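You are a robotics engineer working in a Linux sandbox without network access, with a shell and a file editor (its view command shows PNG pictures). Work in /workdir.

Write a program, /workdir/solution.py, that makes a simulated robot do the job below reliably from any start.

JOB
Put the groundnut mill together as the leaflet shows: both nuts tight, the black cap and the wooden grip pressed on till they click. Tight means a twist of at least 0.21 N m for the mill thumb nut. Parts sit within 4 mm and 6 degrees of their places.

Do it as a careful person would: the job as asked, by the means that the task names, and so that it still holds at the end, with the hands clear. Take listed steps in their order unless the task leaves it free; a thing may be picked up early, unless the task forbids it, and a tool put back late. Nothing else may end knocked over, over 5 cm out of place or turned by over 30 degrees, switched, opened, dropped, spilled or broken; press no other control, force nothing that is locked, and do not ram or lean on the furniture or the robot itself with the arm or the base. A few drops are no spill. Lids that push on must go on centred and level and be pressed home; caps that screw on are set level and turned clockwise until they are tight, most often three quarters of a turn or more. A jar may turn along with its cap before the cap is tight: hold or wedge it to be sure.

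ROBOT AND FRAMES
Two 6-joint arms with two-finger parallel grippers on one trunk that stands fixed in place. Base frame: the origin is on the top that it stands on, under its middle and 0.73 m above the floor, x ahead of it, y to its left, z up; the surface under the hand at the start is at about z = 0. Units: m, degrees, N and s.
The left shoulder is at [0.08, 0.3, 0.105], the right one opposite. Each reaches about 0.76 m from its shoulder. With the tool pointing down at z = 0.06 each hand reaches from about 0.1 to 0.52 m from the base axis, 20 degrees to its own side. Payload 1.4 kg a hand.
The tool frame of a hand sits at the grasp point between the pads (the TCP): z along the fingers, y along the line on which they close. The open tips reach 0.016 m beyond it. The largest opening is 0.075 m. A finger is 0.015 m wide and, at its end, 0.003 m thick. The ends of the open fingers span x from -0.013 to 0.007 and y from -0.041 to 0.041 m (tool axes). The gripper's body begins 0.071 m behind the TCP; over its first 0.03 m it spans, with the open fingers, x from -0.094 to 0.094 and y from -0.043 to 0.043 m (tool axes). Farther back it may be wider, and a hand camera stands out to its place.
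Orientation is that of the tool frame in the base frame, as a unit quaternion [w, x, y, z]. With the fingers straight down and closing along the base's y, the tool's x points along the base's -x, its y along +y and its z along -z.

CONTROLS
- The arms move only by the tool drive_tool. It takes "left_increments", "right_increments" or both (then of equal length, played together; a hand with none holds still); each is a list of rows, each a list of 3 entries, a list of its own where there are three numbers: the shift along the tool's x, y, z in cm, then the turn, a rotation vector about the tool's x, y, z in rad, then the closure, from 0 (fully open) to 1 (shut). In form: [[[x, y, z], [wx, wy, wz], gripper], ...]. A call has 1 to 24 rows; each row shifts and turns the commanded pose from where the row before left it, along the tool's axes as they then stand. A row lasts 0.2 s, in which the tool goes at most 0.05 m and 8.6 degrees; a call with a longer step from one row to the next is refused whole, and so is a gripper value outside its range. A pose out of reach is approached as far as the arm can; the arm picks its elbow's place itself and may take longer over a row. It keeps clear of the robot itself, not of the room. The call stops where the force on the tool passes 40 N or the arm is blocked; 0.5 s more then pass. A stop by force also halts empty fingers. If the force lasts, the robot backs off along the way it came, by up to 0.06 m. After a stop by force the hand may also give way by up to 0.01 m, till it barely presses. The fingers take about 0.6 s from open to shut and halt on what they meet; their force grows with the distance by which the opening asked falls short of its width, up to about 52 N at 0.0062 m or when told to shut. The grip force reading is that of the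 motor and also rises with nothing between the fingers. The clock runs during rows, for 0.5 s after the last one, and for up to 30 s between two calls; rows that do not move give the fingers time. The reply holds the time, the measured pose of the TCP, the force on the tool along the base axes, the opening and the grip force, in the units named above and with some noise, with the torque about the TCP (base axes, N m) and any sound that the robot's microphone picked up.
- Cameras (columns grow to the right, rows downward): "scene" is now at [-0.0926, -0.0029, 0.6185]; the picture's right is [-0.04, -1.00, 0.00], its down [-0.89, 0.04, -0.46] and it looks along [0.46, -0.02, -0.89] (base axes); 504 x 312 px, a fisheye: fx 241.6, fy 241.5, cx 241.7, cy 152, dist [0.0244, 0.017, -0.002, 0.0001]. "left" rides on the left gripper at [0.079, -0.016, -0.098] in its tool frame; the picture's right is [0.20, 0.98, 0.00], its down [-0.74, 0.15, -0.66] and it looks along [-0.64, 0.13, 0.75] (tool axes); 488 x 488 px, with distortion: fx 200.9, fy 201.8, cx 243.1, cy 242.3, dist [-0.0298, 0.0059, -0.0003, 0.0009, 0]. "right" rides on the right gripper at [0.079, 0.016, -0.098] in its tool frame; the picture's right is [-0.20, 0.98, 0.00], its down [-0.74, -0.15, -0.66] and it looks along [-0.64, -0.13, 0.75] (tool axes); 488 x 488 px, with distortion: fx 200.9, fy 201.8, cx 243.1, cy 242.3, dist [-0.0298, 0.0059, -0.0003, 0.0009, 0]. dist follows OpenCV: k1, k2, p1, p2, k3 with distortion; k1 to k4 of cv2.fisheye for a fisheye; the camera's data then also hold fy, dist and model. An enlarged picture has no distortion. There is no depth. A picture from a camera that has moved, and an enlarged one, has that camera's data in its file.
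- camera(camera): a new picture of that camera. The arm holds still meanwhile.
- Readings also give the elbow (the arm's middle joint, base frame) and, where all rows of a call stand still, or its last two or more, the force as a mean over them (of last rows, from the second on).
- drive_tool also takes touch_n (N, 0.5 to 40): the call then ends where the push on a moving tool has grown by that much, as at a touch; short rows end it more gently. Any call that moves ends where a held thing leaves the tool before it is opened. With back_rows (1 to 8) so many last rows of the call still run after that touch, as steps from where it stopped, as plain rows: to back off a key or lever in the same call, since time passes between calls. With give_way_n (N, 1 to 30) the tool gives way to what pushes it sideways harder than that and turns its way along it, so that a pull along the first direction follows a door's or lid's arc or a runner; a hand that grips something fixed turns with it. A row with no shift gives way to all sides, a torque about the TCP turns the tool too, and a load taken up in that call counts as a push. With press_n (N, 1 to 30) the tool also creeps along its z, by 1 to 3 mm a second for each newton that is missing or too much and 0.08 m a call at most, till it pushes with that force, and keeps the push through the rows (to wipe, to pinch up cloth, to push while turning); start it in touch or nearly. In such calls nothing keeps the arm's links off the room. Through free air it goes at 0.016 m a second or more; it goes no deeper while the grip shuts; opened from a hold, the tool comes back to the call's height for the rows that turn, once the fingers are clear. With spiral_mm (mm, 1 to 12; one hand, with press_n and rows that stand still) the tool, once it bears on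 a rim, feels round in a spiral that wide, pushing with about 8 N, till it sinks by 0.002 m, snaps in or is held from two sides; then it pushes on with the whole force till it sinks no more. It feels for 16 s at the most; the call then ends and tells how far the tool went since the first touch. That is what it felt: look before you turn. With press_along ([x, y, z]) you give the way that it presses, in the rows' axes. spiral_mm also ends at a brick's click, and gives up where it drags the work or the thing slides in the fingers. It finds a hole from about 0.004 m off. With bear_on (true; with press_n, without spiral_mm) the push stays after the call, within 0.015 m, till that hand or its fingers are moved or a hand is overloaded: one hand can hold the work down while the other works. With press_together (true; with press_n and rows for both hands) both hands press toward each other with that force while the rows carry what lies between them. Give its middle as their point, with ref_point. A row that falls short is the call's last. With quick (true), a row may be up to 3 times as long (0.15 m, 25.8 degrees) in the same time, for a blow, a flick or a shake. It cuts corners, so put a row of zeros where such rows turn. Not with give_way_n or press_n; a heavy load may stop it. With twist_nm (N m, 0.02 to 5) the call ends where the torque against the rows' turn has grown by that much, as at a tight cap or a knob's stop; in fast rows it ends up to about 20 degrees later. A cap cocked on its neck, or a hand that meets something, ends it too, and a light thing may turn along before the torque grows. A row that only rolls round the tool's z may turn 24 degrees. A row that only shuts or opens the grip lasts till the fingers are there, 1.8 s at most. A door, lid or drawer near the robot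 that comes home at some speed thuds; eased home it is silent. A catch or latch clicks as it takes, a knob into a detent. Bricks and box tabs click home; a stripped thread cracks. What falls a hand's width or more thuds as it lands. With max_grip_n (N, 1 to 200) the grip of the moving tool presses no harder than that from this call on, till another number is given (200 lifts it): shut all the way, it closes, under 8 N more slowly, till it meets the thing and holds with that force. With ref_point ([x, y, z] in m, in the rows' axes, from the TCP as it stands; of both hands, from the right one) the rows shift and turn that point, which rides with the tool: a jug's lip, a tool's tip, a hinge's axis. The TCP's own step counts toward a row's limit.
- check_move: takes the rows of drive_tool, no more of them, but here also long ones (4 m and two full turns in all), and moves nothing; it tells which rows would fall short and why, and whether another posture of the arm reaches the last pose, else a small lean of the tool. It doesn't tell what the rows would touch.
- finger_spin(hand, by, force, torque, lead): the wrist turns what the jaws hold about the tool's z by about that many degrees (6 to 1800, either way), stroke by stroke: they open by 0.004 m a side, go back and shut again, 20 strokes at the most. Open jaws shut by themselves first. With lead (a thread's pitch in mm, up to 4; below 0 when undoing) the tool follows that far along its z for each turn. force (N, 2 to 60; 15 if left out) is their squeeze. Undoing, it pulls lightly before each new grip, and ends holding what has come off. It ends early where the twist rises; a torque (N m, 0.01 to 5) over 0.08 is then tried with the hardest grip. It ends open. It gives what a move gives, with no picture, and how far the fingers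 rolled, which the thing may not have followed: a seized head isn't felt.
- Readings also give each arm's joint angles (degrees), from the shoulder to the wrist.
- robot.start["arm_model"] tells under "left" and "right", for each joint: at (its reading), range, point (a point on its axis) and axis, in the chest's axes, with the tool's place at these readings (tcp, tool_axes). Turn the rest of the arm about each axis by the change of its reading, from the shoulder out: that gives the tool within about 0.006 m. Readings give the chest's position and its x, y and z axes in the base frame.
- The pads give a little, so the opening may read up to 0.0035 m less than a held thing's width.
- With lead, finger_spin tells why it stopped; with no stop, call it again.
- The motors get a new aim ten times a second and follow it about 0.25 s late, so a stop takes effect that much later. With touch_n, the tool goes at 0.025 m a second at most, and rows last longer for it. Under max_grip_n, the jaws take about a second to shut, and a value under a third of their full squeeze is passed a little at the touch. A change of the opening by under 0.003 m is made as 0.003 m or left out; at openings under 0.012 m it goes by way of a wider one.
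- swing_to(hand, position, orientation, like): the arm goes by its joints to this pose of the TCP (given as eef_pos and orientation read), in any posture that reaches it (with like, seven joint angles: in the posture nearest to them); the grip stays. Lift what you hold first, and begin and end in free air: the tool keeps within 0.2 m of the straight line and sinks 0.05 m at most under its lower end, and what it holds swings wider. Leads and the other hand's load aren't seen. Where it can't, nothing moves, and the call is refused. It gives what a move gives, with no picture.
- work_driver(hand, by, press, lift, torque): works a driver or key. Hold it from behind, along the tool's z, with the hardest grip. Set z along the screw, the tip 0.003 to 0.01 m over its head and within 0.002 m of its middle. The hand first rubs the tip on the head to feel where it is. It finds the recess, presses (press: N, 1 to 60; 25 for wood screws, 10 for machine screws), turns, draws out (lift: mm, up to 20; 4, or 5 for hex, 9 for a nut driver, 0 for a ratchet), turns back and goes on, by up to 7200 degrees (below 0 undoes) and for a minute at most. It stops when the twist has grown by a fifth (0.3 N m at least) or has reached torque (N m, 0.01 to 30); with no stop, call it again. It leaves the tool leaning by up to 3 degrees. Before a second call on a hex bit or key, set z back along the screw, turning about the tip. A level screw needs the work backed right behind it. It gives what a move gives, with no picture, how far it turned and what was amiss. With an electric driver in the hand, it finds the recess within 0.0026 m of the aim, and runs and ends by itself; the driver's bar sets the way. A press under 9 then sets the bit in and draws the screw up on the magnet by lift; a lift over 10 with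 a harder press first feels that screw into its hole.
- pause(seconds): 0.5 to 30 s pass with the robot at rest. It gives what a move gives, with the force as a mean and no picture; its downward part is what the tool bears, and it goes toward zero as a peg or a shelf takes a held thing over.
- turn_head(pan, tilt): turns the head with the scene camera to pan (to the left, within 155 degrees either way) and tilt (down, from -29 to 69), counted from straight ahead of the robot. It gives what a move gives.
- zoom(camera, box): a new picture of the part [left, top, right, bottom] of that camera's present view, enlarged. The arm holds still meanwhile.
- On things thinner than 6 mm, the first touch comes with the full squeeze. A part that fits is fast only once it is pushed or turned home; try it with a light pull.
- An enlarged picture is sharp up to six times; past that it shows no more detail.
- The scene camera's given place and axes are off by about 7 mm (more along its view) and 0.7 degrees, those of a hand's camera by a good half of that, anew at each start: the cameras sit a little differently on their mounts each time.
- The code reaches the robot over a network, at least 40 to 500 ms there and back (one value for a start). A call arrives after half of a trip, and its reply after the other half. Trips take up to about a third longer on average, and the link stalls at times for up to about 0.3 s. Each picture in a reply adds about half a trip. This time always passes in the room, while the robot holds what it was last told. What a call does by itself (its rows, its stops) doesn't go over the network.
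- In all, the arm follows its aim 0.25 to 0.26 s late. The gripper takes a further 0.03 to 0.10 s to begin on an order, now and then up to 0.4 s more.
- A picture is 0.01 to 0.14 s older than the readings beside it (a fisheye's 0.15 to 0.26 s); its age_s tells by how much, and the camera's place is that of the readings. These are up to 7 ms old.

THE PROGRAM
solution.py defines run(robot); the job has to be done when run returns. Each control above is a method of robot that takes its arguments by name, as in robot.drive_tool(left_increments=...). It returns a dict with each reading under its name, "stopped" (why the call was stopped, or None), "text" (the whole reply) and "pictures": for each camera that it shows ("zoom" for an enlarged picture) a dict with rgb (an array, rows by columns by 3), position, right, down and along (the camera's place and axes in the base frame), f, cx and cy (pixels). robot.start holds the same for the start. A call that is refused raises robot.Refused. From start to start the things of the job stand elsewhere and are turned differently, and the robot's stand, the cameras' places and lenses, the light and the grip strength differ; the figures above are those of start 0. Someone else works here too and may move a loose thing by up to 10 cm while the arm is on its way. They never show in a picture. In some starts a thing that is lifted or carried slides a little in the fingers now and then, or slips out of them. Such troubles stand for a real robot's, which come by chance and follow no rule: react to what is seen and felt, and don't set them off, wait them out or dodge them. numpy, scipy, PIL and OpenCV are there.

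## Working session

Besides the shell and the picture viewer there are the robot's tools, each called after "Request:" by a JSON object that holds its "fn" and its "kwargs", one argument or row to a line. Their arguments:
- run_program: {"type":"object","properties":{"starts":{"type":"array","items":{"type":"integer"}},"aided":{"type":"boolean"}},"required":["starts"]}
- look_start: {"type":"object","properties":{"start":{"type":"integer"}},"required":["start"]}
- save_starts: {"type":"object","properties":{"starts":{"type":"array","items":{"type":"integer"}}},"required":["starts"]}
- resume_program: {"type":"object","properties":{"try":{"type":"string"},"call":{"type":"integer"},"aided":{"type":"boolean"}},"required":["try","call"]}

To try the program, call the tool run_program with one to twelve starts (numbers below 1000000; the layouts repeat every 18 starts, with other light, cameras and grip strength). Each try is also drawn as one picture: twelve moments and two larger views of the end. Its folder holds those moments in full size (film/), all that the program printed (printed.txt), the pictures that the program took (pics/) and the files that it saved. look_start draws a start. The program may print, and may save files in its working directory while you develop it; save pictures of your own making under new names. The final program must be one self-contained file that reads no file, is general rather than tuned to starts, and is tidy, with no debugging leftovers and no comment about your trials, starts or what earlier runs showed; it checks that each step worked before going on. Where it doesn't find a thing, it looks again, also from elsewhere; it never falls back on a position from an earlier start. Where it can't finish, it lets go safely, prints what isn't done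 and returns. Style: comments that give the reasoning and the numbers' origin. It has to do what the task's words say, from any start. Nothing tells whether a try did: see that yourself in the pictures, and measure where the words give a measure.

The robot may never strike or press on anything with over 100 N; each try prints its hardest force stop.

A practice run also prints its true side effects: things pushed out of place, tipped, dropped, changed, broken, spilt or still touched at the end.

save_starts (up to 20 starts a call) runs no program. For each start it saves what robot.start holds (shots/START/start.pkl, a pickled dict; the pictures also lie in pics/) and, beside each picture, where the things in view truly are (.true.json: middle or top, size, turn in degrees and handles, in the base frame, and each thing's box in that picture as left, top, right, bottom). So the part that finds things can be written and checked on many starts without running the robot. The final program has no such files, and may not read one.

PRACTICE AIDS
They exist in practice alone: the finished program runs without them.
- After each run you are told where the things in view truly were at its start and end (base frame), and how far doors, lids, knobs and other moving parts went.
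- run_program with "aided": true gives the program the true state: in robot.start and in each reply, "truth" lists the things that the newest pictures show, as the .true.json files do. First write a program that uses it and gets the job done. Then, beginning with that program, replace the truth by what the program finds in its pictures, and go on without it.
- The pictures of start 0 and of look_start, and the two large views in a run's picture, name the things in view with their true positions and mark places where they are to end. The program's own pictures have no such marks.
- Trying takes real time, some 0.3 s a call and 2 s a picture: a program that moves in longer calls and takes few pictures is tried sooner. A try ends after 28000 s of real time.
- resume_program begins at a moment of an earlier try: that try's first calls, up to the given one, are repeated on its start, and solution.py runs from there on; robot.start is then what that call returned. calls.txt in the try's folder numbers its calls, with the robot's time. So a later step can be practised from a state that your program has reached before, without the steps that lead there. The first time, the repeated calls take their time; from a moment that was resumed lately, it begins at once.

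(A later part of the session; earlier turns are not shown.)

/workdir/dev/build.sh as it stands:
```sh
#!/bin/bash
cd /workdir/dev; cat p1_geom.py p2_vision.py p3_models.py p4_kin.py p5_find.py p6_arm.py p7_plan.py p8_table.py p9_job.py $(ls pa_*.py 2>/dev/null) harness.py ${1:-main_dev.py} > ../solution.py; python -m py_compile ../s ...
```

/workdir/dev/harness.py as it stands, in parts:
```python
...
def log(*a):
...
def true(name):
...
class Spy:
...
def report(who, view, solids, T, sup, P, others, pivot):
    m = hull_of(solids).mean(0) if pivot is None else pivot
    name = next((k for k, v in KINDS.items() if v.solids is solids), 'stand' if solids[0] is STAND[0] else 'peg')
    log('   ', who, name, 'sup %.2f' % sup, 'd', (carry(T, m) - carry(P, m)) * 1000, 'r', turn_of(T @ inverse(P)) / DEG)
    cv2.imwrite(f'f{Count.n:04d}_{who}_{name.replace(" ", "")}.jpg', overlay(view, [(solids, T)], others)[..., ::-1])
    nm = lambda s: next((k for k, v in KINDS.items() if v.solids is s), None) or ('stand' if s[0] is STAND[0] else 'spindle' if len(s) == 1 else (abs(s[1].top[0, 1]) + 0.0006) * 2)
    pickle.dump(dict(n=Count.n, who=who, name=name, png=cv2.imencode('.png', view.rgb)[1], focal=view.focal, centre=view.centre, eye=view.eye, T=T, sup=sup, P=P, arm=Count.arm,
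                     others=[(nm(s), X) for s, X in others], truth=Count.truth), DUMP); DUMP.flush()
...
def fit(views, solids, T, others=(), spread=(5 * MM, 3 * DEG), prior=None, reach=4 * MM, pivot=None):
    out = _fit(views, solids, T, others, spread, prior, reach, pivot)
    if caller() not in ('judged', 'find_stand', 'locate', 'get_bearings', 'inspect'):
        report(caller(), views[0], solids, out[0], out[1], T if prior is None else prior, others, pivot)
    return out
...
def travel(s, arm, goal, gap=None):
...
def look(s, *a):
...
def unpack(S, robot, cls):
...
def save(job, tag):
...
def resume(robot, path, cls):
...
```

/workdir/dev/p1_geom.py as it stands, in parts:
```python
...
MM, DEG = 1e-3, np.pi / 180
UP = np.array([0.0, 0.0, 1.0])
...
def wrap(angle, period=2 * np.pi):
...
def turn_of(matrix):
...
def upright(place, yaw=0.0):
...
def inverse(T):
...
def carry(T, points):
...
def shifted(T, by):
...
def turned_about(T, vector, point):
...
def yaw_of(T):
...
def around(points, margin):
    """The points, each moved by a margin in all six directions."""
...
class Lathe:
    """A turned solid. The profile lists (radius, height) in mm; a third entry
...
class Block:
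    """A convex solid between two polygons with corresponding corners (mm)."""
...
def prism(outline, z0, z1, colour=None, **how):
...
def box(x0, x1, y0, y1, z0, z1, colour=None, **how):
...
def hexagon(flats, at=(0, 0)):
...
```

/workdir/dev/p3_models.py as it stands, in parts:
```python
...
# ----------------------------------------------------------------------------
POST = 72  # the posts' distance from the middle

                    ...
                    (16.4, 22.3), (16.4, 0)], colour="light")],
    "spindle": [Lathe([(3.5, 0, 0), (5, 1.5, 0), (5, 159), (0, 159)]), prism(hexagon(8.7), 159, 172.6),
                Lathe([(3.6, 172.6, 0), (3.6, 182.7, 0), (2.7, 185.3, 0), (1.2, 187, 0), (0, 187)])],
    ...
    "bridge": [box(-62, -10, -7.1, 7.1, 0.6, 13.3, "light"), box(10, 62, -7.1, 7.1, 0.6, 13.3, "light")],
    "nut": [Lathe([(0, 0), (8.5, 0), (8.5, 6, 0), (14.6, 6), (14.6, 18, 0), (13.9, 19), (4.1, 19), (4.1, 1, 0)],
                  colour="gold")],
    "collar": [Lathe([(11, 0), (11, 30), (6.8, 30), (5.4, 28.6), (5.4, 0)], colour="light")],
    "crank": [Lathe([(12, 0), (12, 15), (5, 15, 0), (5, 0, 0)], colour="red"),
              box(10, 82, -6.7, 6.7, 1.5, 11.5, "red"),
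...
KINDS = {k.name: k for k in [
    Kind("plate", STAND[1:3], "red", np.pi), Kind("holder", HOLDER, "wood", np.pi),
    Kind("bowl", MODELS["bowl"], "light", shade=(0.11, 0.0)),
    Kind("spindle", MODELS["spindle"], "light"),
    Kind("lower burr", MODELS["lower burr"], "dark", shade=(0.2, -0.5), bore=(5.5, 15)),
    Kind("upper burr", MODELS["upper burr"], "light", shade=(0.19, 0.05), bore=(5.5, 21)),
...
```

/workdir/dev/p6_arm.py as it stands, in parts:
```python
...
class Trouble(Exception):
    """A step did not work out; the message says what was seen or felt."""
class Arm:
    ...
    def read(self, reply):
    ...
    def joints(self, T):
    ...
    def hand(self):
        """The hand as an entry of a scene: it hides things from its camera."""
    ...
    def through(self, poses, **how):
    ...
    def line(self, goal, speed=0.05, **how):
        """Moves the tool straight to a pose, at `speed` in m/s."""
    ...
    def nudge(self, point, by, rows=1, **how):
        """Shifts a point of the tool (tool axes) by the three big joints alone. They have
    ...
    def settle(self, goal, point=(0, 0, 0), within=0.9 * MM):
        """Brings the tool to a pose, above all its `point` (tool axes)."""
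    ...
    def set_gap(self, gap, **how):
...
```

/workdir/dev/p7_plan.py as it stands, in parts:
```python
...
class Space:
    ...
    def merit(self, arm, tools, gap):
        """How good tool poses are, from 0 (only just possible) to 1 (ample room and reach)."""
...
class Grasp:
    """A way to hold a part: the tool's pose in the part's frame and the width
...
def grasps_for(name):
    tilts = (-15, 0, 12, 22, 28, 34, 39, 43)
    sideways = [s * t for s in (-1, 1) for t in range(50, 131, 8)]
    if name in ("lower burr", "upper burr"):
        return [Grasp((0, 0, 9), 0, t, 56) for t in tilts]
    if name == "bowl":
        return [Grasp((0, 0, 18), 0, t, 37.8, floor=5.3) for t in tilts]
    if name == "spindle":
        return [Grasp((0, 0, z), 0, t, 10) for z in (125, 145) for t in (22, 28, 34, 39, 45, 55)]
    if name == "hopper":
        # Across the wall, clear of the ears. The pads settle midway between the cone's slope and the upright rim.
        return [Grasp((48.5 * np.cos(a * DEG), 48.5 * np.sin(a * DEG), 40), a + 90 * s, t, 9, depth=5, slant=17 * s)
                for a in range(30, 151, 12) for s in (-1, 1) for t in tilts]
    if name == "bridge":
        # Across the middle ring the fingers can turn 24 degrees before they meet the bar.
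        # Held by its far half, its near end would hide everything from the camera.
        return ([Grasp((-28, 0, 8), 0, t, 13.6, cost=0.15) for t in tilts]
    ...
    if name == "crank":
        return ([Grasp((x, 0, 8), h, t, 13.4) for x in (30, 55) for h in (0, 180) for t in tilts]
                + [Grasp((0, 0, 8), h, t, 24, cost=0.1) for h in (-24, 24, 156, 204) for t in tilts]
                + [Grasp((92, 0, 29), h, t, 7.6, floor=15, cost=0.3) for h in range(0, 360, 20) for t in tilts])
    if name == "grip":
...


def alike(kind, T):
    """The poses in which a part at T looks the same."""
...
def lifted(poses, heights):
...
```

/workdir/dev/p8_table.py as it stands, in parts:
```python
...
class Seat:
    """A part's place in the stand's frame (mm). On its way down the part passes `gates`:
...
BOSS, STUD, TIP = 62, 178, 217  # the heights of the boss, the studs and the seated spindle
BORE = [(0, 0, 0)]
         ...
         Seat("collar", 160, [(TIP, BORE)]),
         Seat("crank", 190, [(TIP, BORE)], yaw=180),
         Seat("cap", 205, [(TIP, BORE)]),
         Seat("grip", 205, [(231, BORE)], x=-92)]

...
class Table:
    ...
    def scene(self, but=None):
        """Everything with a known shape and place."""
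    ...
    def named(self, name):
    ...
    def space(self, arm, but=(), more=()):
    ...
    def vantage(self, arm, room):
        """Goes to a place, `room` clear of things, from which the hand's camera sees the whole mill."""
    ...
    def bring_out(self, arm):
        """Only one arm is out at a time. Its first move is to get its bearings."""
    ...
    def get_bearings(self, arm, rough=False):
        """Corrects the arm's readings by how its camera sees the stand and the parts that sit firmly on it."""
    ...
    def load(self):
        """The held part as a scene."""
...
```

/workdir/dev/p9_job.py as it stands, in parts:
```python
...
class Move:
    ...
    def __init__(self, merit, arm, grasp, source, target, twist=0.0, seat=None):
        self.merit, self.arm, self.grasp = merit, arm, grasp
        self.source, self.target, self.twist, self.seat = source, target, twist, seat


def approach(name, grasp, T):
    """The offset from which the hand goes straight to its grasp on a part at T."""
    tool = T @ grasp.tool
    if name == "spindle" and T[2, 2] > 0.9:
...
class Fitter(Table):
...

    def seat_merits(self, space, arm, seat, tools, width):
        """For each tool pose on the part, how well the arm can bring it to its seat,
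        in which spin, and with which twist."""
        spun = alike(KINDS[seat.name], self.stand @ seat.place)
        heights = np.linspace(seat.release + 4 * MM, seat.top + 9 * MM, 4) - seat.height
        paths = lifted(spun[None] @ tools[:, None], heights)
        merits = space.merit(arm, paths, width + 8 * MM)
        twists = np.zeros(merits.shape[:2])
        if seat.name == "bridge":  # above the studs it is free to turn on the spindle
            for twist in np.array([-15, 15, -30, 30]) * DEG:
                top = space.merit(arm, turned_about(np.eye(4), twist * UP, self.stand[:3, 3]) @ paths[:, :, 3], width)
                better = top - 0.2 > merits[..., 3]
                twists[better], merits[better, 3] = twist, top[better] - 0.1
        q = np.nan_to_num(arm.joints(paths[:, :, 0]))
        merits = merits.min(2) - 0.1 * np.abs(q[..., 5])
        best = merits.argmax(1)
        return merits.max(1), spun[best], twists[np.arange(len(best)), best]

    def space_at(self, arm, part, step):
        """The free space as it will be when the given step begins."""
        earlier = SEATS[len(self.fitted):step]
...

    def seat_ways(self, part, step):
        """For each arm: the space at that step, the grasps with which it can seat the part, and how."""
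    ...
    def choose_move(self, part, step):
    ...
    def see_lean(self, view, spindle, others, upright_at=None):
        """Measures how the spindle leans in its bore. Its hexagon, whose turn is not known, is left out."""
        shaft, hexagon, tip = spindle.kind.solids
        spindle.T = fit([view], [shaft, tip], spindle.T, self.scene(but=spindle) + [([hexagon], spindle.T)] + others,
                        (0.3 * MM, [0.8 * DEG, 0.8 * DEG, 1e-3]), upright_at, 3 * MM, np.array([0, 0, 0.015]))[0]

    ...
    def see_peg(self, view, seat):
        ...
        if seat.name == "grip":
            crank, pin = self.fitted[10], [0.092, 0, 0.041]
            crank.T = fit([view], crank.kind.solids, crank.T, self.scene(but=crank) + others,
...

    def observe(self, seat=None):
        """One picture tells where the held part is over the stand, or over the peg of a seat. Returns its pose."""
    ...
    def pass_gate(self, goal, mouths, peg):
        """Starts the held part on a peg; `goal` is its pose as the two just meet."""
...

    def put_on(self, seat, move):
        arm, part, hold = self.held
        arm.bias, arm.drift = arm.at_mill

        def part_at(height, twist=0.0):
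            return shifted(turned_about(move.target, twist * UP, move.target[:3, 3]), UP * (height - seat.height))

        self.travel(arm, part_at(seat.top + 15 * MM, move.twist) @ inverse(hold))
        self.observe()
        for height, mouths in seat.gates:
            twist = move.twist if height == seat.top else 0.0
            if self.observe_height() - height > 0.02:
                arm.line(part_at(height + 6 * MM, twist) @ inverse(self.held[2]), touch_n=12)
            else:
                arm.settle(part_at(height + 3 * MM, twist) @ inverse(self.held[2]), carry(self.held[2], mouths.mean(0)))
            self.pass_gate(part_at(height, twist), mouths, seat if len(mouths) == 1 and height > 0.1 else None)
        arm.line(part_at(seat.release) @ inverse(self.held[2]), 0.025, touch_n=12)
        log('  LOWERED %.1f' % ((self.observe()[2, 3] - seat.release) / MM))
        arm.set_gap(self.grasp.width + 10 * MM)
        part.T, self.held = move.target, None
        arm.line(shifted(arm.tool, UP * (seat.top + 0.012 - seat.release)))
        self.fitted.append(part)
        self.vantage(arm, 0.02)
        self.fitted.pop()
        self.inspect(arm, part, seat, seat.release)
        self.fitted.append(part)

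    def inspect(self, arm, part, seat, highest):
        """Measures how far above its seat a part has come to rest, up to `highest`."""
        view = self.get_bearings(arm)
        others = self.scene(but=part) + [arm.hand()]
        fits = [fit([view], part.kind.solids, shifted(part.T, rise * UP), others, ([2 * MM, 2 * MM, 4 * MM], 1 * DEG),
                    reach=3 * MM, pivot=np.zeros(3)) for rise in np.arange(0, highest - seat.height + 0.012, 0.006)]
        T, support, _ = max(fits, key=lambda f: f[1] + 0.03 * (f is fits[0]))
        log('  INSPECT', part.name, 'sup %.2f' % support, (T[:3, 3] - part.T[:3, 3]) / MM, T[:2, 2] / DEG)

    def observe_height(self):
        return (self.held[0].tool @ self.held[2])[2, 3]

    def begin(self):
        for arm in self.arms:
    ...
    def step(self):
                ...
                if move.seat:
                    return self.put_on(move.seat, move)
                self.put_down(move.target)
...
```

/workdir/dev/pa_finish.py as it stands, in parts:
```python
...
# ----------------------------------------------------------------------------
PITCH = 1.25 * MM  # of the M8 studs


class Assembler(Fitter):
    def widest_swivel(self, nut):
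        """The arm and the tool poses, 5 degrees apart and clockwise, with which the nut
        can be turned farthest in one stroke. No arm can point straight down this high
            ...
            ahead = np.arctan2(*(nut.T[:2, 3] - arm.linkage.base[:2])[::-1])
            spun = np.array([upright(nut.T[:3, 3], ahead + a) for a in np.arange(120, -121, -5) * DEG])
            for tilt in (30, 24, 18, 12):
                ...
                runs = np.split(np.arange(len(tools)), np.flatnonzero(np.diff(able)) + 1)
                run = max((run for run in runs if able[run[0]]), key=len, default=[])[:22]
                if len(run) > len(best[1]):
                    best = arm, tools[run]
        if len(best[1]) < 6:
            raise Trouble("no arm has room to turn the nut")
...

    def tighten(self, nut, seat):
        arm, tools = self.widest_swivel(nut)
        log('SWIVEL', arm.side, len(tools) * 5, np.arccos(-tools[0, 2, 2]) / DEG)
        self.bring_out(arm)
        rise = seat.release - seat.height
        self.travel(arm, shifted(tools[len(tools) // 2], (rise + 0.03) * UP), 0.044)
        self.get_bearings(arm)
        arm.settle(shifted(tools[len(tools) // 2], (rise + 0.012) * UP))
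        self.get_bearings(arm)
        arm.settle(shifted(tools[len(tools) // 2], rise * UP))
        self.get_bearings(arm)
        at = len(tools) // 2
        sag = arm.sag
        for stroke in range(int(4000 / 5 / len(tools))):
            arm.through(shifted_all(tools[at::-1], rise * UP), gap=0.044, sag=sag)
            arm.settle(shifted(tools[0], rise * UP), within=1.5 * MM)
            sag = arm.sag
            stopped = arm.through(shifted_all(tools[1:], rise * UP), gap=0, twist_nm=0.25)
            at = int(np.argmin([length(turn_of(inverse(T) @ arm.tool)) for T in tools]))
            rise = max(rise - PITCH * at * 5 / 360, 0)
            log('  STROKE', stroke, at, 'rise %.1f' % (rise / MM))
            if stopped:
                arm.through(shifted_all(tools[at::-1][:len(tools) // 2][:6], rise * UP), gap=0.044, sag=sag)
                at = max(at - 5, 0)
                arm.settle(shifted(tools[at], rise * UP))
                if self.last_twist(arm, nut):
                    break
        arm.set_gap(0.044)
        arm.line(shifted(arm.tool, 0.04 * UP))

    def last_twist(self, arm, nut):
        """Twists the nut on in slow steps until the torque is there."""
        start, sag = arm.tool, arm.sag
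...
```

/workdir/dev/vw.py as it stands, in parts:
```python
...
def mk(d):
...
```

```bash
cd /workdir/dev; ./lg 027 619 623 "   sag" | cut -c1-120; python - <<'E'
s=open('p3_models.py').read()
a=s.index('    "spindle": ['); b=s.index('    "worm"')
s=s[:a]+'''    "spindle": [Lathe([(3.5, 0, 0), (5, 1.5, 0), (5, 160), (0, 160)]),
                Lathe([(3.5, 176, 0), (3.5, 184.3, 0), (2, 187), (0, 187)]), prism(hexagon(8.5), 160, 174.2),
                Block(np.c_[hexagon(8.5), [174.2] * 6], np.c_[hexagon(6.6), [176] * 6])],
    "lower burr": [Lathe([(27.9, 0), (27.9, 15), (5.5, 15), (5.5, 0)], colour="dark")],
    "upper burr": [Lathe([(27.9, 0), (27.9, 15), (13, 15), (13, 19), (11, 21), (5.5, 21), (5.5, 0)], colour="light")],
'''+s[b:]
s=s.replace("(8.5, 0), (8.5, 6, 0), (14.6, 6), (14.6, 18, 0), (13.9, 19), (4.1, 19), (4.1, 1, 0)","(8.7, 0), (8.7, 6, 0), (14.7, 6), (14.7, 18.2, 0), (14, 19), (4, 19), (4, 1, 0)")
a=s.index('    "crank": ['); b=s.index('    "cap"')
s=s[:a]+'''    "crank": [Lathe([(12.8, 0), (12.8, 14.3), (4.6, 14.3), (4.6, 0, 0)], colour="red"),
              box(11, 83, -6.8, 6.8, 0.7, 10.6, "red"),
              Lathe([(0, 0), (12, 0), (12, 14.5), (0, 14.5)], (PIN, 0), "red"),
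              Lathe([(4, 14.5), (4, 38.3, 0), (2.3, 41), (0, 41)], (PIN, 0))],
'''+s[b:]
s=s.replace("POST = 72  # the posts' distance from the middle","POST, PIN = 72, 93  # how far the posts and the crank's pin are from the spindle")
open('p3_models.py','w').write(s)

s=open('p7_plan.py').read()
s=s.replace("Grasp((92, 0, 29), h, t, 7.6,","Grasp((PIN, 0, 29), h, t, 8,").replace("[Grasp((x, 0, 8), h, t, 13.4)","[Grasp((x, 0, 7), h, t, 13.6)").replace("Grasp((0, 0, 8), h, t, 24, cost=0.1)","Grasp((0, 0, 8), h, t, 25, cost=0.1)")
open('p7_plan.py','w').write(s)

s=open('p8_table.py').read()
s=s.replace('''         Seat("crank", 190, [(TIP, BORE)], yaw=180),
         Seat("cap", 205, [(TIP, BORE)]),
         Seat("grip", 205, [(231, BORE)], x=-92)]''','''         Seat("crank", 190, [(TIP, BORE)], yaw=180),
         Seat("cap", 204.5, [(TIP, BORE)]),
         Seat("grip", 204.5, [(231, BORE)], x=-PIN)]''')
open('p8_table.py','w').write(s)

s=open('p9_job.py').read()
a=s.index('    def seat_merits('); b=s.index('    def space_at(')
s=s[:a]+'''    def seat_merits(self, space, arm, seat, tools, width):
        """For each tool pose on the part, how well the arm can bring it to its seat,
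        in which spin, and with which twist."""
        spun = alike(KINDS[seat.name], self.stand @ seat.place)
        heights = np.linspace(seat.top + 9 * MM, seat.release + 4 * MM, 4) - seat.height
        twists, shares = [0.0], [1, 1, 1, 1]
        if seat.name == "bridge":  # above the studs it is free to turn on the spindle
            twists, shares = np.array([0, -15, 15, -30, 30]) * DEG, [1, 0, 0, 0]
        if seat.name == "crank":  # it goes on as the hexagon stands, and then turns the spindle
            twist = wrap(yaw_of(self.fitted[1].T) - yaw_of(spun[0]), 60 * DEG)
            twists, shares, heights = [twist, twist - np.sign(twist) * 60 * DEG], [1, 1, 0.5, 0], heights[[0, 3, 3, 3]]
        ways = np.array([[[shifted(T @ upright((0, 0, 0), twist * share), z * UP) for share, z in zip(shares, heights)]
                          for twist in twists] for T in spun])
        paths = ways @ tools[:, None, None, None]
        roll = np.nan_to_num(arm.joints(paths[..., -1, :, :]))[..., 5]
        merits = space.merit(arm, paths, width + 8 * MM).min(-1) - 0.1 * np.abs(roll) - 0.2 * np.abs(twists)
        spin, twist = np.divmod(merits.reshape(len(tools), -1).argmax(1), len(twists))
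        return merits.max((1, 2)), spun[spin], np.array(twists)[twist]

'''+s[b:]
s=s.replace('''        shaft, hexagon, tip = spindle.kind.solids
        spindle.T = fit([view], [shaft, tip], spindle.T, self.scene(but=spindle) + [([hexagon], spindle.T)] + others,
                        (0.3 * MM, [0.8 * DEG, 0.8 * DEG, 1e-3]), upright_at, 3 * MM, np.array([0, 0, 0.015]))[0]''','''        others = others + self.scene(but=spindle) + [(spindle.kind.solids[2:], spindle.T)]
        spindle.T = fit([view], spindle.kind.solids[:2], spindle.T, others,
                        (0.3 * MM, [0.8 * DEG, 0.8 * DEG, 1e-3]), upright_at, 3 * MM, np.array([0, 0, 0.015]))[0]''')
s=s.replace("[0.092, 0, 0.041]","[PIN * MM, 0, 0.041]")
a=s.index('    def put_on('); b=s.index('    def inspect(')
s=s[:a]+'''    def start_on(self, seat, move):
        """Takes the held part to the mill and through its gates."""
        arm, part, hold = self.held
        arm.bias, arm.drift = arm.at_mill
        self.travel(arm, move.at(seat.top + 15 * MM, move.twist) @ inverse(hold))
        self.observe()
        for height, mouths in seat.gates:
            twist = move.twist if height == seat.top else 0.0
            if self.observe_height() - height > 0.02:
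                arm.line(move.at(height + 6 * MM, twist) @ inverse(self.held[2]), touch_n=12)
            else:
                arm.settle(move.at(height + 3 * MM, twist) @ inverse(self.held[2]), carry(self.held[2], mouths.mean(0)))
            self.pass_gate(move.at(height, twist), mouths, seat if len(mouths) == 1 and height > 0.1 else None)

    def lower(self, goal):
        """Lowers the held part along its peg. Returns how far above the goal it has stuck."""
        self.held[0].line(goal @ inverse(self.held[2]), 0.025, touch_n=12)
        short = self.observe()[2, 3] - goal[2, 3]
        log('  LOWERED %.1f' % (short / MM))
        return short

    def let_go(self, seat, move):
        arm, part, _ = self.held
        arm.set_gap(self.grasp.width + 10 * MM)
        part.T, self.held = move.target, None
        arm.line(shifted(arm.tool, UP * (seat.top + 0.012 - seat.release)))
        self.fitted.append(part)
        self.vantage(arm, 0.02)
        self.fitted.pop()
        self.inspect(arm, part, seat, seat.release)
        self.fitted.append(part)

'''+s[b:]
s=s.replace('''        self.source, self.target, self.twist, self.seat = source, target, twist, seat
''','''        self.source, self.target, self.twist, self.seat = source, target, twist, seat

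    def at(self, height, twist=0.0):
        """The part's pose over its target."""
        return shifted(self.target @ upright((0, 0, 0), twist), (height - self.target[2, 3]) * UP)
''')
open('p9_job.py','w').write(s)

s=open('pa_finish.py').read()
a=s.index('class Assembler(Fitter):')+len('class Assembler(Fitter):\n')
s=s[:a]+'''    def put_on(self, seat, move):
        self.start_on(seat, move)
        if seat.name == "crank":
            self.engage(seat, move)
        elif seat.name in ("cap", "grip"):
            self.press(seat, move)
        else:
            self.lower(move.at(seat.release))
        self.let_go(seat, move)
        if seat.name == "nut":
            self.tighten(self.fitted[-1], seat)
        if seat.name == "collar":
            self.see_hexagon(move.arm)

    def see_hexagon(self, arm):
        """Measures how the spindle's hexagon is turned."""
        spindle = self.fitted[1]
        view = arm.look(around(carry(spindle.T, [[0, 0, 0.175]]), 0.016))
        others = self.scene(but=spindle) + [arm.hand()]
        fits = [fit([view], spindle.kind.solids[1:], upright(spindle.T[:3, 3], yaw), others,
                    (1.5 * MM, np.array([0.2, 0.2, 4]) * DEG), reach=1.5 * MM) for yaw in np.arange(0, 60, 5) * DEG]
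        log('  HEX', [(round(yaw_of(T) / DEG), round(s, 2)) for T, s, _ in fits], true('spindle'))
        spindle.T = upright(spindle.T[:3, 3], yaw_of(max(fits, key=lambda f: f[1])[0]))

    def engage(self, seat, move):
        """Lowers the crank over the hexagon and turns it, spindle and all, to its place."""
        arm = move.arm
        for more in np.array([0, 12, -12, 24, -24, 36, -36]) * DEG * -np.sign(move.twist):
            twist = move.twist + more
            if more:
                arm.line(move.at(TIP * MM - 7 * MM, twist) @ inverse(self.held[2]))
                self.observe()
            if self.lower(move.at(seat.release, twist)) < 5 * MM:
                break
            arm.nudge(carry(self.held[2], np.zeros(3)), 6 * MM * UP)
        else:
            raise Trouble("the crank does not go over the hexagon")
        for attempt in range(4):
            arm.through([move.at(seat.release, twist * share) @ inverse(self.held[2])
                         for share in np.linspace(1, 0, int(abs(twist) / (4 * DEG)) + 2)[1:]])
            twist = wrap(yaw_of(self.observe()) - yaw_of(move.target))
            if abs(twist) < 1.5 * DEG:
                break

    def press(self, seat, move):
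        arm = move.arm
        self.lower(move.at(seat.height + 4 * MM))
        for n in range(12):
            stopped = arm.nudge(carry(self.held[2], np.zeros(3)), -3 * MM * UP, 2)
            log('  PRESS', n, arm.force, 'click' in arm.heard, stopped)
            self.observe()
            if stopped or 'click' in arm.heard:
                log(arm.heard[-300:])
                break

'''+s[a:]
a=s.index('    def tighten(')
s=s[:a]+'''    def tighten(self, nut, seat):
        """Screws a nut down, stroke by stroke, and then twists it tight."""
        arm, tools = self.widest_swivel(nut)
        log('SWIVEL', arm.side, len(tools) * SWIVEL / DEG, np.arccos(-tools[0, 2, 2]) / DEG)
        self.bring_out(arm)
        rise, at, gap = seat.release - seat.height, len(tools) // 2, 0.044
        self.travel(arm, shifted(tools[at], (rise + 0.03) * UP), gap)
        for above in (0.012, 0.0):
            self.get_bearings(arm)
            arm.settle(shifted(tools[at], (rise + above) * UP))
        self.get_bearings(arm)
        sag, firm, turned = arm.sag, 0, 0.0
        while firm < 3:
            if turned > 2 * 6 * 2 * np.pi:
                raise Trouble("the nut does not get tight")
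            path = lifted(tools, [rise])[:, 0]
            arm.through(path[at::-1], gap=gap, sag=sag)
            arm.settle(path[0], within=1.5 * MM)
            sag = arm.sag
            if firm:
                # The arm overruns a stop and then pulls the nut back, so the last twists are slow.
                path = [turned_about(path[0], -a * UP, nut.T[:3, 3]) for a in np.arange(0, 45, 2) * DEG]
            stopped = arm.through(path[1:], gap=0, twist_nm=0.45 if firm else 0.25)
            angle = -turn_of(arm.tool @ inverse(tools[0]))[2]
            log('  STROKE', firm, 'angle %.0f' % (angle / DEG), 'rise %.1f' % (rise / MM), bool(stopped))
            at, turned = int(np.clip(round(angle / SWIVEL), 0, len(tools) - 1)), turned + max(angle, SWIVEL)
            rise = max(rise - PITCH * angle / (2 * np.pi), 0)
            # It is tight when two slow twists running are stopped, the second almost at once.
            firm = 0 if not stopped else firm + 1 if firm < 2 or angle < 12 * DEG else firm
        arm.set_gap(gap)
        arm.line(shifted(arm.tool, 0.04 * UP))
'''
s=s.replace("np.arange(120, -121, -5) * DEG","np.arange(17, -18, -1) * SWIVEL").replace("default=[])[:22]","default=[])[:19]").replace("tool poses, 5 degrees apart and clockwise","tool poses, a row apart and clockwise").replace("if len(best[1]) < 6:","if len(best[1]) < 8:")
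s=s.replace("PITCH = 1.25 * MM  # of the M8 studs","PITCH = 1.25 * MM  # of the M8 studs\nSWIVEL = 7 * DEG  # a row's turn")
open('pa_finish.py','w').write(s)
s=open('harness.py').read()
s=s.replace("'spindle' if len(s) == 1 else","'spindle' if len(s) < 3 else").replace("'get_bearings', 'inspect')","'get_bearings', 'inspect', 'see_hexagon')")
open('harness.py','w').write(s)
E
cat > main_dev.py <<'E'
def run(robot):
    robot = Spy(robot)
    try:
        job = resume(robot, '/workdir/runs/027_start0/state_10.pkl', Assembler)
        job.see_hexagon(job.arms[0])
        while len(job.fitted) < 13:
            job.step(); save(job, len(job.fitted))
            log('TRUE', [(p.name, true(p.name)) for p in job.fitted[-2:]])
    except Exception:
        log(traceback.format_exc()); print(traceback.format_exc()[-400:])
E
./build.sh; tail -3 ../runs/027_start0/calls.txt; cat > t36.py <<'E'
exec(open('/workdir/dev/vw.py').read())
import time
J=unpack(pickle.load(open('/workdir/runs/027_start0/state_10.pkl','rb')),None,Assembler)
d=[d for d in load('027') if d['who']=='hex'][0]
J.arms[0].look=lambda p:mk(d)
J.see_hexagon(J.arms[0])
for step,name in((10,'crank'),(11,'cap'),(12,'grip')):
    t=time.time(); part=J.named(name)[0]; m=J.choose_move(part,step)
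    f = lambda T: 'head %.0f tilt %.0f' % (np.arctan2(-T[0, 1], T[1, 1]) / DEG, np.arccos(-T[2, 2]) / DEG)
    print(name,m.arm.side,m.merit,bool(m.seat),f(m.source@m.grasp.tool),f(m.target@m.grasp.tool),m.grasp.point,m.twist/DEG,m.target[:3,3],time.time()-t)
    for arm,sp,g,me,ta,tw in J.seat_ways(part,step): print('   ',arm.side,[(x.point[0]*1000,f(T@x.tool),round(y,2),round(z/DEG)) for x,y,T,z in sorted(zip(g,me,ta,tw),key=lambda e:-e[1])[:5]])
E
python t36.py
```

```text
[619] drive l 2 [479.5 41.9 16.8] F [-4 7 4] M [-0.1 0.1 -0.18] o 41.6 
[620] drive l 1 [479.5 40.7 16.8] F [-3 3 2] M [-0.06 0.12 -0.12] o 26.4 
[621] drive l 7 [476.3 42.1 69.4] F [ 0 0 -5] M [-0.09 -0.06 -0.07] o 26.4 
[622] see_hold crank sup 0.59 d [-0.87 -0.02 0.03] r [ 0.42 0.83 -1.35]
[623] socket crank sup 0.00 d [-3.94 1.01 53.63] r [0.87 2.57 0.7 ]
621 1271.5 s drive_tool
622 1271.5 s zoom
623 1271.7 s zoom
  HEX [(1, 0.53), (1, 0.53), (2, 0.53), (3, 0.52), (3, 0.51), (4, 0.5), (12, 0.37), (24, 0.26), (58, 0.51), (59, 0.52), (59, 0.52), (60, 0.53)] 
crank left 0.784244131189918 False head -57 tilt 39 head 24 tilt 39 [0.   0.   0.01] 0.0 [ 0.25 -0.01  0.  ] 0.857356071472168
    left [(np.float64(93.0), 'head -50 tilt 43', np.float64(0.89), -30), (np.float64(93.0), 'head -50 tilt 39', np.float64(0.89), -30), (np.float64(93.0), 'head -70 tilt 43', np.float64(0.87), 30), (np.float64(93.0), 'head -30 tilt 43', np.float64(0.86), -30), (np.float64(93.0), 'head -30 tilt 39', np.float64(0.86), -30)]
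    right [(np.float64(93.0), 'head 50 tilt 43', np.float64(0.88), -30), (np.float64(93.0), 'head 50 tilt 39', np.float64(0.88), -30), (np.float64(93.0), 'head 50 tilt 34', np.float64(0.88), -30), (np.float64(93.0), 'head 30 tilt 43', np.float64(0.88), -30), (np.float64(93.0), 'head 30 tilt 39', np.float64(0.88), -30)]
cap right 0.8169505640489021 True head 50 tilt 34 head 50 tilt 34 [0.   0.   0.01] 0.0 [0.36 0.02 0.2 ] 0.18285441398620605
    left [(np.float64(0.0), 'head -40 tilt 43', np.float64(0.86), 0), (np.float64(0.0), 'head -40 tilt 39', np.float64(0.86), 0), (np.float64(0.0), 'head -40 tilt 34', np.float64(0.85), 0), (np.float64(0.0), 'head -50 tilt 28', np.float64(0.77), 0)]
    right [(np.float64(0.0), 'head 50 tilt 43', np.float64(0.87), 0), (np.float64(0.0), 'head 50 tilt 39', np.float64(0.87), 0), (np.float64(0.0), 'head 50 tilt 34', np.float64(0.86), 0), (np.float64(0.0), 'head 40 tilt 28', np.float64(0.46), 0)]
grip right 0.4526917277877496 True head -24 tilt 29 head 170 tilt 58 [0.   0.   0.02] 0.0 [ 0.36 -0.07  0.2 ] 0.20894622802734375
    left [(np.float64(0.0), 'head -20 tilt 90', np.float64(0.89), 0), (np.float64(0.0), 'head -50 tilt 66', np.float64(0.88), 0), (np.float64(0.0), 'head -60 tilt 74', np.float64(0.88), 0), (np.float64(0.0), 'head -20 tilt 82', np.float64(0.88), 0), (np.float64(0.0), 'head -20 tilt 98', np.float64(0.88), 0)]
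    right [(np.float64(0.0), 'head 20 tilt 98', np.float64(0.89), 0), (np.float64(0.0), 'head 70 tilt 82', np.float64(0.89), 0), (np.float64(0.0), 'head 20 tilt 90', np.float64(0.89), 0), (np.float64(0.0), 'head 20 tilt 106', np.float64(0.88), 0), (np.float64(0.0), 'head 40 tilt 66', np.float64(0.88), 0)]
```

```bash
cd /workdir/dev; sed -i 's/Grasp((0, 0, 8), h, t, 25, cost=0.1)/Grasp((0, 0, 8), h, t, 26, cost=0.1)/' p7_plan.py; sed -i "s#027_start0/state_10#026_start0/state_9t#; /see_hexagon/d" main_dev.py; python - <<'E'
s=open('p9_job.py').read()
s=s.replace("return self.put_on(move.seat, move)","return self.put_on(move.seat, move)")
open('p9_job.py','w').write(s)
E
./build.sh
```

```text
(no output)
```

Request:
{"fn": "resume_program", "kwargs": {
  "try": "026_start0",
  "call": 524,
  "aided": true
}}

```text
start 0: the program ran to its end; ended at 1434 s after 214 calls; force stops 0; side effects: none; picture: runs/028_start0/film.png
truly, at the start (base frame, m): paste bowl middle [0.405, 0.283, 0.017], turned -98.0 degrees; mill spindle middle [0.418, -0.19, 0.1], turned -92.0 degrees; lower burr middle [0.153, -0.037, 0.008], turned 146.0 degrees; upper burr middle [0.243, -0.178, 0.011], turned -37.0 degrees; feed worm middle [0.384, -0.265, 0.017], turned 147.0 degrees; mill hopper middle [0.219, 0.271, 0.026], turned -176.0 degrees; bridge bar middle [0.127, 0.089, 0.007], turned 143.0 degrees; spacer collar middle [0.243, -0.285, 0.015], turned 36.0 degrees; mill crank middle [0.477, 0.083, 0.021], turned 99.0 degrees; mill thumb nut middle [0.346, -0.145, 0.01], turned -18.0 degrees; mill thumb nut middle [0.45, -0.318, 0.01], turned 32.0 degrees; spindle cap middle [0.256, -0.098, 0.01], turned -14.0 degrees; crank grip middle [0.603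, -0.266, 0.014], turned -25.0 degrees; little burner cap middle [0.425, -0.385, 0.008], turned -90.0 degrees; spindle holder middle [0.418, -0.19, 0.023], turned -92.0 degrees; burner crown middle [0.425, -0.48, 0.011], turned -90.0 degrees
truly, at the end (base frame, m): paste bowl middle [0.356, 0.021, 0.047], turned -128.0 degrees; mill spindle middle [0.355, 0.02, 0.124], turned -26.0 degrees; lower burr middle [0.355, 0.02, 0.07], turned 177.0 degrees; upper burr middle [0.355, 0.02, 0.088], turned -9.0 degrees; feed worm middle [0.355, 0.02, 0.115], turned 141.0 degrees; mill hopper middle [0.355, 0.021, 0.12], turned 90.0 degrees; bridge bar middle [0.355, 0.02, 0.153], turned 90.0 degrees; spacer collar middle [0.355, 0.019, 0.175], turned 76.0 degrees; mill crank middle [0.358, -0.027, 0.207], turned -86.0 degrees; mill thumb nut middle [0.355, -0.052, 0.169], turned -42.0 degrees; mill thumb nut middle [0.355, 0.092, 0.169], turned 48.0 degrees; spindle cap middle [0.355, 0.018, 0.217], turned -4.0 degrees; crank grip middle [0.361, -0.076, 0.227], turned 156.0 degrees; mill stand middle [0.355, 0.02, 0.089], turned -90.0 degrees; spindle holder middle [0.418, -0.19, 0.023], turned -92.0 degrees; leaflet middle [0.634, 0.094, 0.133], turned -88.0 degrees
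10 560; 11 616; 12 680; 13 738;
```

```bash
cd /workdir/dev; ./lg 028 555 999 "  drive|get_bearings|see_hold|travel|   sag|see_lean|see_peg" | cut -c1-160
```

```text
[555] OBS collar origin-stand [ -1.66 0.1 160.3 ] lean [ 0.58 -0.63] yaw -39.1 mid [353.49 21.36 175.3 ] TRUE [354, 21, 175] yaw 75 tilt 2
[555] LOWERED -1.7
[559] INSPECT collar sup 0.69 [-1.38 0.56 0.91] [ 0.19 -0.15]
[560] HEX [(1, 0.51), (2, 0.51), (3, 0.5), (3, 0.49), (4, 0.48), (5, 0.46), (18, 0.32), (39, 0.33), (58, 0.49), (59, 0.5), (60, 0.51), (60, 0.51)] [355, 20, 124
[560] #### saved 10
[560] TRUE [('nut', '[355, -52, 169] yaw -42 tilt 0 [355, 92, 169] yaw 48 tilt 0'), ('collar', '[354, 20, 175] yaw 76 tilt 0')]
[560] === TAKE crank left merit 0.95 at [476.2 87.09 20.53] head -57 tilt 39 -> head 24 tilt 39 pt [0. 0. 8.] twist 0
[563] sight crank sup 0.73 d [ 0.24 -6.79 -1.79] r [ 0.14 0.47 -0.11]
[565] sight crank sup 0.69 d [-0.5 -1.01 0.73] r [-0.07 -0.17 0. ]
[567] sight crank sup 0.62 d [-0.31 -0.56 0.14] r [-0.04 -0.58 -0.07]
[580] === TAKE crank right merit 0.78 at [200. -10. 20.5] head -0 tilt 34 -> head 90 tilt 34 pt [30. 0. 7.] twist -29
[586] sight crank sup 0.61 d [-9.85 -0.84 -4.78] r [ 1.5 1.79 -0.25]
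[589] sight crank sup 0.54 d [ 1.95 -1.22 0.59] r [0.31 0.97 0.28]
[591] sight crank sup 0.68 d [0.85 0.27 1.95] r [ 0.91 0.93 -0.31]
[600] OBS crank origin-stand [ -3.99 -2.11 230.66] lean [1.98 0.28] yaw -119.2 mid [329.21 -20.79 252.13] TRUE [328, -22, 252] yaw -119 tilt 2
[603] PEG [-1.4 0.1 -0.02]
[603] OBS crank origin-stand [ 4.37 -0.13 219.1 ] lean [-0.37 0.17] yaw -119.1 mid [336.81 -18.92 239.57] TRUE [334, -20, 239] yaw -119 tilt 0
[606] PEG [ 0. -0.65 -0.02]
[606] OBS crank origin-stand [ -1.32 0.13 220.74] lean [-0.68 0. ] yaw -118.7 mid [331.28 -18.87 240.97] TRUE [331, -20, 240] yaw -119 tilt 1
[608] OBS crank origin-stand [ -1.25 -0.47 213.96] lean [-0.07 0.63] yaw -118.7 mid [331.62 -19.27 234.88] TRUE [331, -20, 235] yaw -119 tilt 1
[608] SUNK 3.0
[610] OBS crank origin-stand [ -0.15 2.09 190.39] lean [0.18 0.2 ] yaw -118.6 mid [332.88 -16.9 211.1 ] TRUE [332, -18, 211] yaw -119 tilt 0
[610] LOWERED -1.6
[612] OBS crank origin-stand [ -1.3 2.21 195.23] lean [ 2.55 -0.22] yaw -89.9 mid [354.7 -22.55 215.53] TRUE [354, -24, 215] yaw -90 tilt 2
[616] INSPECT crank sup 0.31 [ 0.03 -1.02 -0.29] [ 0.46 -1.82]
[616] #### saved 11
[616] TRUE [('collar', '[354, 20, 175] yaw 75 tilt 1'), ('crank', '[353, -27, 207] yaw -91 tilt 5')]
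[616] === TAKE cap right merit 0.80 at [256.88 -97.45 10. ] head 50 tilt 34 -> head 60 tilt 34 pt [ 0. 0. 11.] twist 0
[618] sight cap sup 0.81 d [-0.46 0.77 -0.43] r [-0.03 -0.01 0. ]
[621] sight cap sup 0.72 d [-0.15 -1.43 0.1 ] r [-0.04 -0.03 0. ]
[623] sight cap sup 0.72 d [-0.62 0.34 0.4 ] r [0.04 0.01 0. ]
[629] OBS cap origin-stand [ -4.39 -5.51 240.75] lean [ 1.09 -0.5 ] yaw 59.5 mid [350.8 15.83 250.75] TRUE [350, 15, 251] yaw -3 tilt 1
[631] PEG [ 0.08 -1.27 -0.03]
[631] OBS cap origin-stand [ 2.08 2.94 221.33] lean [0.41 0.27] yaw 60.2 mid [357.15 24.41 231.33] TRUE [356, 22, 232] yaw -3 tilt 0
[633] PEG [ 0.44 -0.43 -0. ]
[633] OBS cap origin-stand [ -0.24 0.16 219.5 ] lean [0.35 0.36] yaw 60.2 mid [354.83 21.65 229.5 ] TRUE [354, 20, 230] yaw -3 tilt 0
[635] OBS cap origin-stand [ 1.75 1.37 214.23] lean [0.43 1.09] yaw 60.3 mid [356.83 22.99 224.23] TRUE [356, 21, 225] yaw -3 tilt 1
[635] SUNK 2.8
[637] PEG [ 0.6 -0.61 -0. ]
[637] OBS cap origin-stand [ 0.72 1.33 218.11] lean [-0.08 0.8 ] yaw 60.4 mid [355.71 22.9 228.11] TRUE [355, 20, 229] yaw -3 tilt 1
[639] PEG [ 0.73 -0.61 -0. ]
[639] OBS cap origin-stand [ 0.42 1.12 220.56] lean [-0.41 0.88] yaw 60.4 mid [355.35 22.7 230.56] TRUE [355, 20, 231] yaw -3 tilt 1
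[641] OBS cap origin-stand [ -0.82 -1.37 215.58] lean [0.23 1.63] yaw 60.3 mid [354.22 20.34 225.58] TRUE [353, 18, 226] yaw -3 tilt 1
[641] SUNK 1.4
[643] PEG [ 0.77 -0.84 -0. ]
[643] OBS cap origin-stand [ -0.88 -0.31 220.66] lean [-0.32 0.87] yaw 60.3 mid [354.07 21.27 230.66] TRUE [353, 19, 231] yaw -3 tilt 1
[648] PEG [ 0.66 -0.67 -0. ]
[648] OBS cap origin-stand [ 1.46 0.96 219.5 ] lean [ 0.36 -0.25] yaw 60.8 mid [356.52 22.34 229.49] TRUE [356, 19, 230] yaw -2 tilt 1
[650] OBS cap origin-stand [ 2.38 0.88 211.28] lean [1.52 0.56] yaw 60.9 mid [357.65 22.41 221.28] TRUE [356, 20, 222] yaw -2 tilt 1
[650] SUNK 5.7
[652] OBS cap origin-stand [ 0.61 -1.86 206.47] lean [0.56 1.14] yaw 60.2 mid [355.71 19.77 216.47] TRUE [354, 18, 217] yaw -3 tilt 0
[652] LOWERED -2.0
[653] PRESS 0 [-0.4 -0.7 -1. ] False None
[654] OBS cap origin-stand [ 1.25 -0.98 206.04] lean [0.49 0.46] yaw 60.0 mid [356.34 20.52 216.04] TRUE [355, 19, 217] yaw -3 tilt 1
[655] PRESS 1 [-5.8 -5. -1.9] False None
[656] OBS cap origin-stand [ 1.77 -0.41 206.13] lean [0.75 0.12] yaw 60.0 mid [356.9 21.04 216.12] TRUE [356, 19, 217] yaw -3 tilt 1
[657] PRESS 2 [-0.2 -1.1 4.6] False None
[658] OBS cap origin-stand [ 1.75 -0.18 206.09] lean [0.99 0.05] yaw 60.0 mid [356.93 21.26 216.09] TRUE [356, 19, 217] yaw -3 tilt 1
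[659] PRESS 3 [-3.1 -2.2 7.5] False None
[660] OBS cap origin-stand [ 1.92 0.3 206.01] lean [1.19 0.02] yaw 59.8 mid [357.13 21.73 216.01] TRUE [356, 20, 217] yaw -3 tilt 1
[661] PRESS 4 [-1. -1.7 14.8] False None
[662] OBS cap origin-stand [ 1.78 0.46 206.04] lean [1.24 0. ] yaw 59.9 mid [357. 21.89 216.04] TRUE [356, 20, 217] yaw -3 tilt 1
[663] PRESS 5 [-2.2 -2.8 15.8] False None
[664] OBS cap origin-stand [ 1.7 1.01 205.95] lean [1.4 0.24] yaw 59.9 mid [356.95 22.48 215.95] TRUE [356, 21, 216] yaw -3 tilt 1
[665] PRESS 6 [-4.6 -6.8 15.7] False None
[666] OBS cap origin-stand [ 1.57 1.6 205.93] lean [1.44 0.32] yaw 59.9 mid [356.83 23.08 215.92] TRUE [356, 21, 216] yaw -3 tilt 0
[667] PRESS 7 [-4.7 -5.2 19.2] False None
[668] OBS cap origin-stand [ 1.47 1.51 205.99] lean [1.75 0.63] yaw 59.9 mid [356.78 23.05 215.98] TRUE [356, 21, 216] yaw -3 tilt 0
[669] PRESS 8 [-6. -6.1 18.2] False None
[670] OBS cap origin-stand [ 1.5 1.36 206.05] lean [1.76 0.65] yaw 60.0 mid [356.81 22.9 216.04] TRUE [356, 22, 216] yaw -3 tilt 0
[671] PRESS 9 [-5.6 -6.5 20.6] False None
[672] OBS cap origin-stand [ 1.48 1.51 206.07] lean [2.28 0.91] yaw 59.9 mid [356.89 23.1 216.06] TRUE [356, 22, 216] yaw -3 tilt 1
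[673] PRESS 10 [-8.1 -8.9 19.3] False None
[674] OBS cap origin-stand [ 1.47 1.73 205.95] lean [2.42 1.09] yaw 59.9 mid [356.9 23.35 215.94] TRUE [356, 22, 216] yaw -3 tilt 1
[675] PRESS 11 [-9.1 -9.7 22.1] False None
[676] OBS cap origin-stand [ 1.42 1.67 206.01] lean [2.59 1.37] yaw 59.9 mid [356.87 23.33 216. ] TRUE [356, 22, 216] yaw -3 tilt 1
[680] INSPECT cap sup 0.00 [ 0.07 -0.03 0.25] [ 0.01 -0. ]
[680] #### saved 12
[680] TRUE [('crank', '[354, -27, 207] yaw -91 tilt 5'), ('cap', '[354, 18, 217] yaw -9 tilt 1')]
[680] === TAKE grip right merit 0.32 at [ 606.26 -263.44 13.41] head -24 tilt 29 -> head 170 tilt 58 pt [ 0. 0. 20.] twist 0
[683] sight grip sup 0.85 d [ 4.31 -11.56 0.16] r [ 0.19 0.42 -0.48]
[686] sight grip sup 0.85 d [-0.4 -1.78 -0.28] r [0.05 0.11 0.12]
[688] sight grip sup 0.83 d [ 0.27 -0.77 0.46] r [-0.03 -0.08 0.27]
[699] OBS grip origin-stand [ 5.55 -83.4 255.24] lean [3.26 2.45] yaw 169.0 mid [362.14 -60.77 283.17] TRUE [363, -62, 281] yaw 167 tilt 4
[701] PEG [-2.55 -2. -1.83]
[701] OBS grip origin-stand [ 4.08 -91.95 235.59] lean [ 0.42 -0.35] yaw 170.8 mid [359.29 -70.69 263.58] TRUE [356, -73, 261] yaw 169 tilt 0
[705] PEG [-1.51 -1.34 -1.35]
[705] OBS grip origin-stand [ 1.69 -91.99 234.48] lean [0.63 0.08] yaw 171.5 mid [357. -70.53 262.48] TRUE [353, -74, 260] yaw 169 tilt 0
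[707] OBS grip origin-stand [ -1.45 -94.65 222.78] lean [1.14 1.11] yaw 171.4 mid [354.11 -72.68 250.77] TRUE [354, -73, 250] yaw 170 tilt 2
[707] SUNK 8.2
[709] OBS grip origin-stand [ -0.06 -94.53 209.08] lean [ 0.2 -0.27] yaw 170.2 mid [355.04 -73.24 237.08] TRUE [355, -73, 237] yaw 168 tilt 0
[709] LOWERED 0.6
[710] PRESS 0 [ 0.7 -7.4 -2.1] False None
[711] OBS grip origin-stand [ 0.8 -93.71 206.19] lean [ 0.06 -0.3 ] yaw 169.9 mid [355.84 -72.43 234.19] TRUE [355, -73, 234] yaw 168 tilt 0
[712] PRESS 1 [-1.1 -1.4 1. ] False None
[713] OBS grip origin-stand [ 0.66 -94.55 203.77] lean [0.17 0.05] yaw 170.0 mid [355.75 -73.1 231.77] TRUE [355, -73, 231] yaw 168 tilt 1
[714] PRESS 2 [-1.1 -2.3 2.1] False None
[715] OBS grip origin-stand [ 1.31 -94.12 202.9 ] lean [0.06 0.36] yaw 169.8 mid [356.34 -72.52 230.9 ] TRUE [356, -73, 231] yaw 168 tilt 1
[716] PRESS 3 [-0.3 -6.3 -0.2] False None
[717] OBS grip origin-stand [ 2.46 -93.68 203.49] lean [-0.52 -0.01] yaw 169.3 mid [357.21 -72.26 231.49] TRUE [357, -72, 231] yaw 167 tilt 1
[718] PRESS 4 [-1.5 -2.1 3.7] False None
[719] OBS grip origin-stand [ 3.26 -93.97 202.88] lean [-0.9 -0.25] yaw 168.9 mid [357.83 -72.67 230.88] TRUE [357, -73, 230] yaw 167 tilt 1
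[720] PRESS 5 [-0.9 -1. 4.9] False None
[721] OBS grip origin-stand [ 3.45 -93.97 202.9 ] lean [-0.9 -0.36] yaw 168.8 mid [358.02 -72.72 230.9 ] TRUE [357, -73, 230] yaw 167 tilt 1
[722] PRESS 6 [-0.9 -0.4 6.6] False None
[723] OBS grip origin-stand [ 4.53 -93.99 203.02] lean [-0.87 0.02] yaw 168.4 mid [359.11 -72.55 231.02] TRUE [359, -73, 230] yaw 167 tilt 1
[724] PRESS 7 [-0.5 0.5 7.6] False None
[725] OBS grip origin-stand [ 5.27 -94.25 202.59] lean [-0.61 -0.13] yaw 168.1 mid [359.97 -72.88 230.59] TRUE [359, -73, 230] yaw 167 tilt 1
[726] PRESS 8 [-0.9 -0.2 8. ] False None
[727] OBS grip origin-stand [ 5.67 -94.48 202.06] lean [-0.29 -0.22] yaw 167.5 mid [360.53 -73.16 230.06] TRUE [360, -74, 230] yaw 166 tilt 0
[728] PRESS 9 [-0.8 -3.2 7.4] False None
[729] OBS grip origin-stand [ 5.93 -94.55 202.09] lean [-0.04 -0.63] yaw 167.2 mid [360.91 -73.43 230.09] TRUE [361, -74, 229] yaw 166 tilt 0
[730] PRESS 10 [-1.3 -4.8 6.2] False None
[731] OBS grip origin-stand [ 6.56 -94.66 201.43] lean [ 0.64 -0.58] yaw 166.7 mid [361.88 -73.52 229.43] TRUE [362, -74, 229] yaw 165 tilt 1
[732] PRESS 11 [-0.5 1.2 9.2] False None
[733] OBS grip origin-stand [ 6.89 -94.61 201.7 ] lean [ 0.8 -0.6] yaw 166.3 mid [362.28 -73.47 229.69] TRUE [363, -74, 229] yaw 165 tilt 1
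[738] INSPECT grip sup 0.51 [ 0.87 -2.59 -2.92] [ 0.08 -0.67]
[738] #### saved 13
[738] TRUE [('cap', '[355, 18, 217] yaw -4 tilt 1'), ('grip', '[361, -76, 227] yaw 156 tilt 5')]
```

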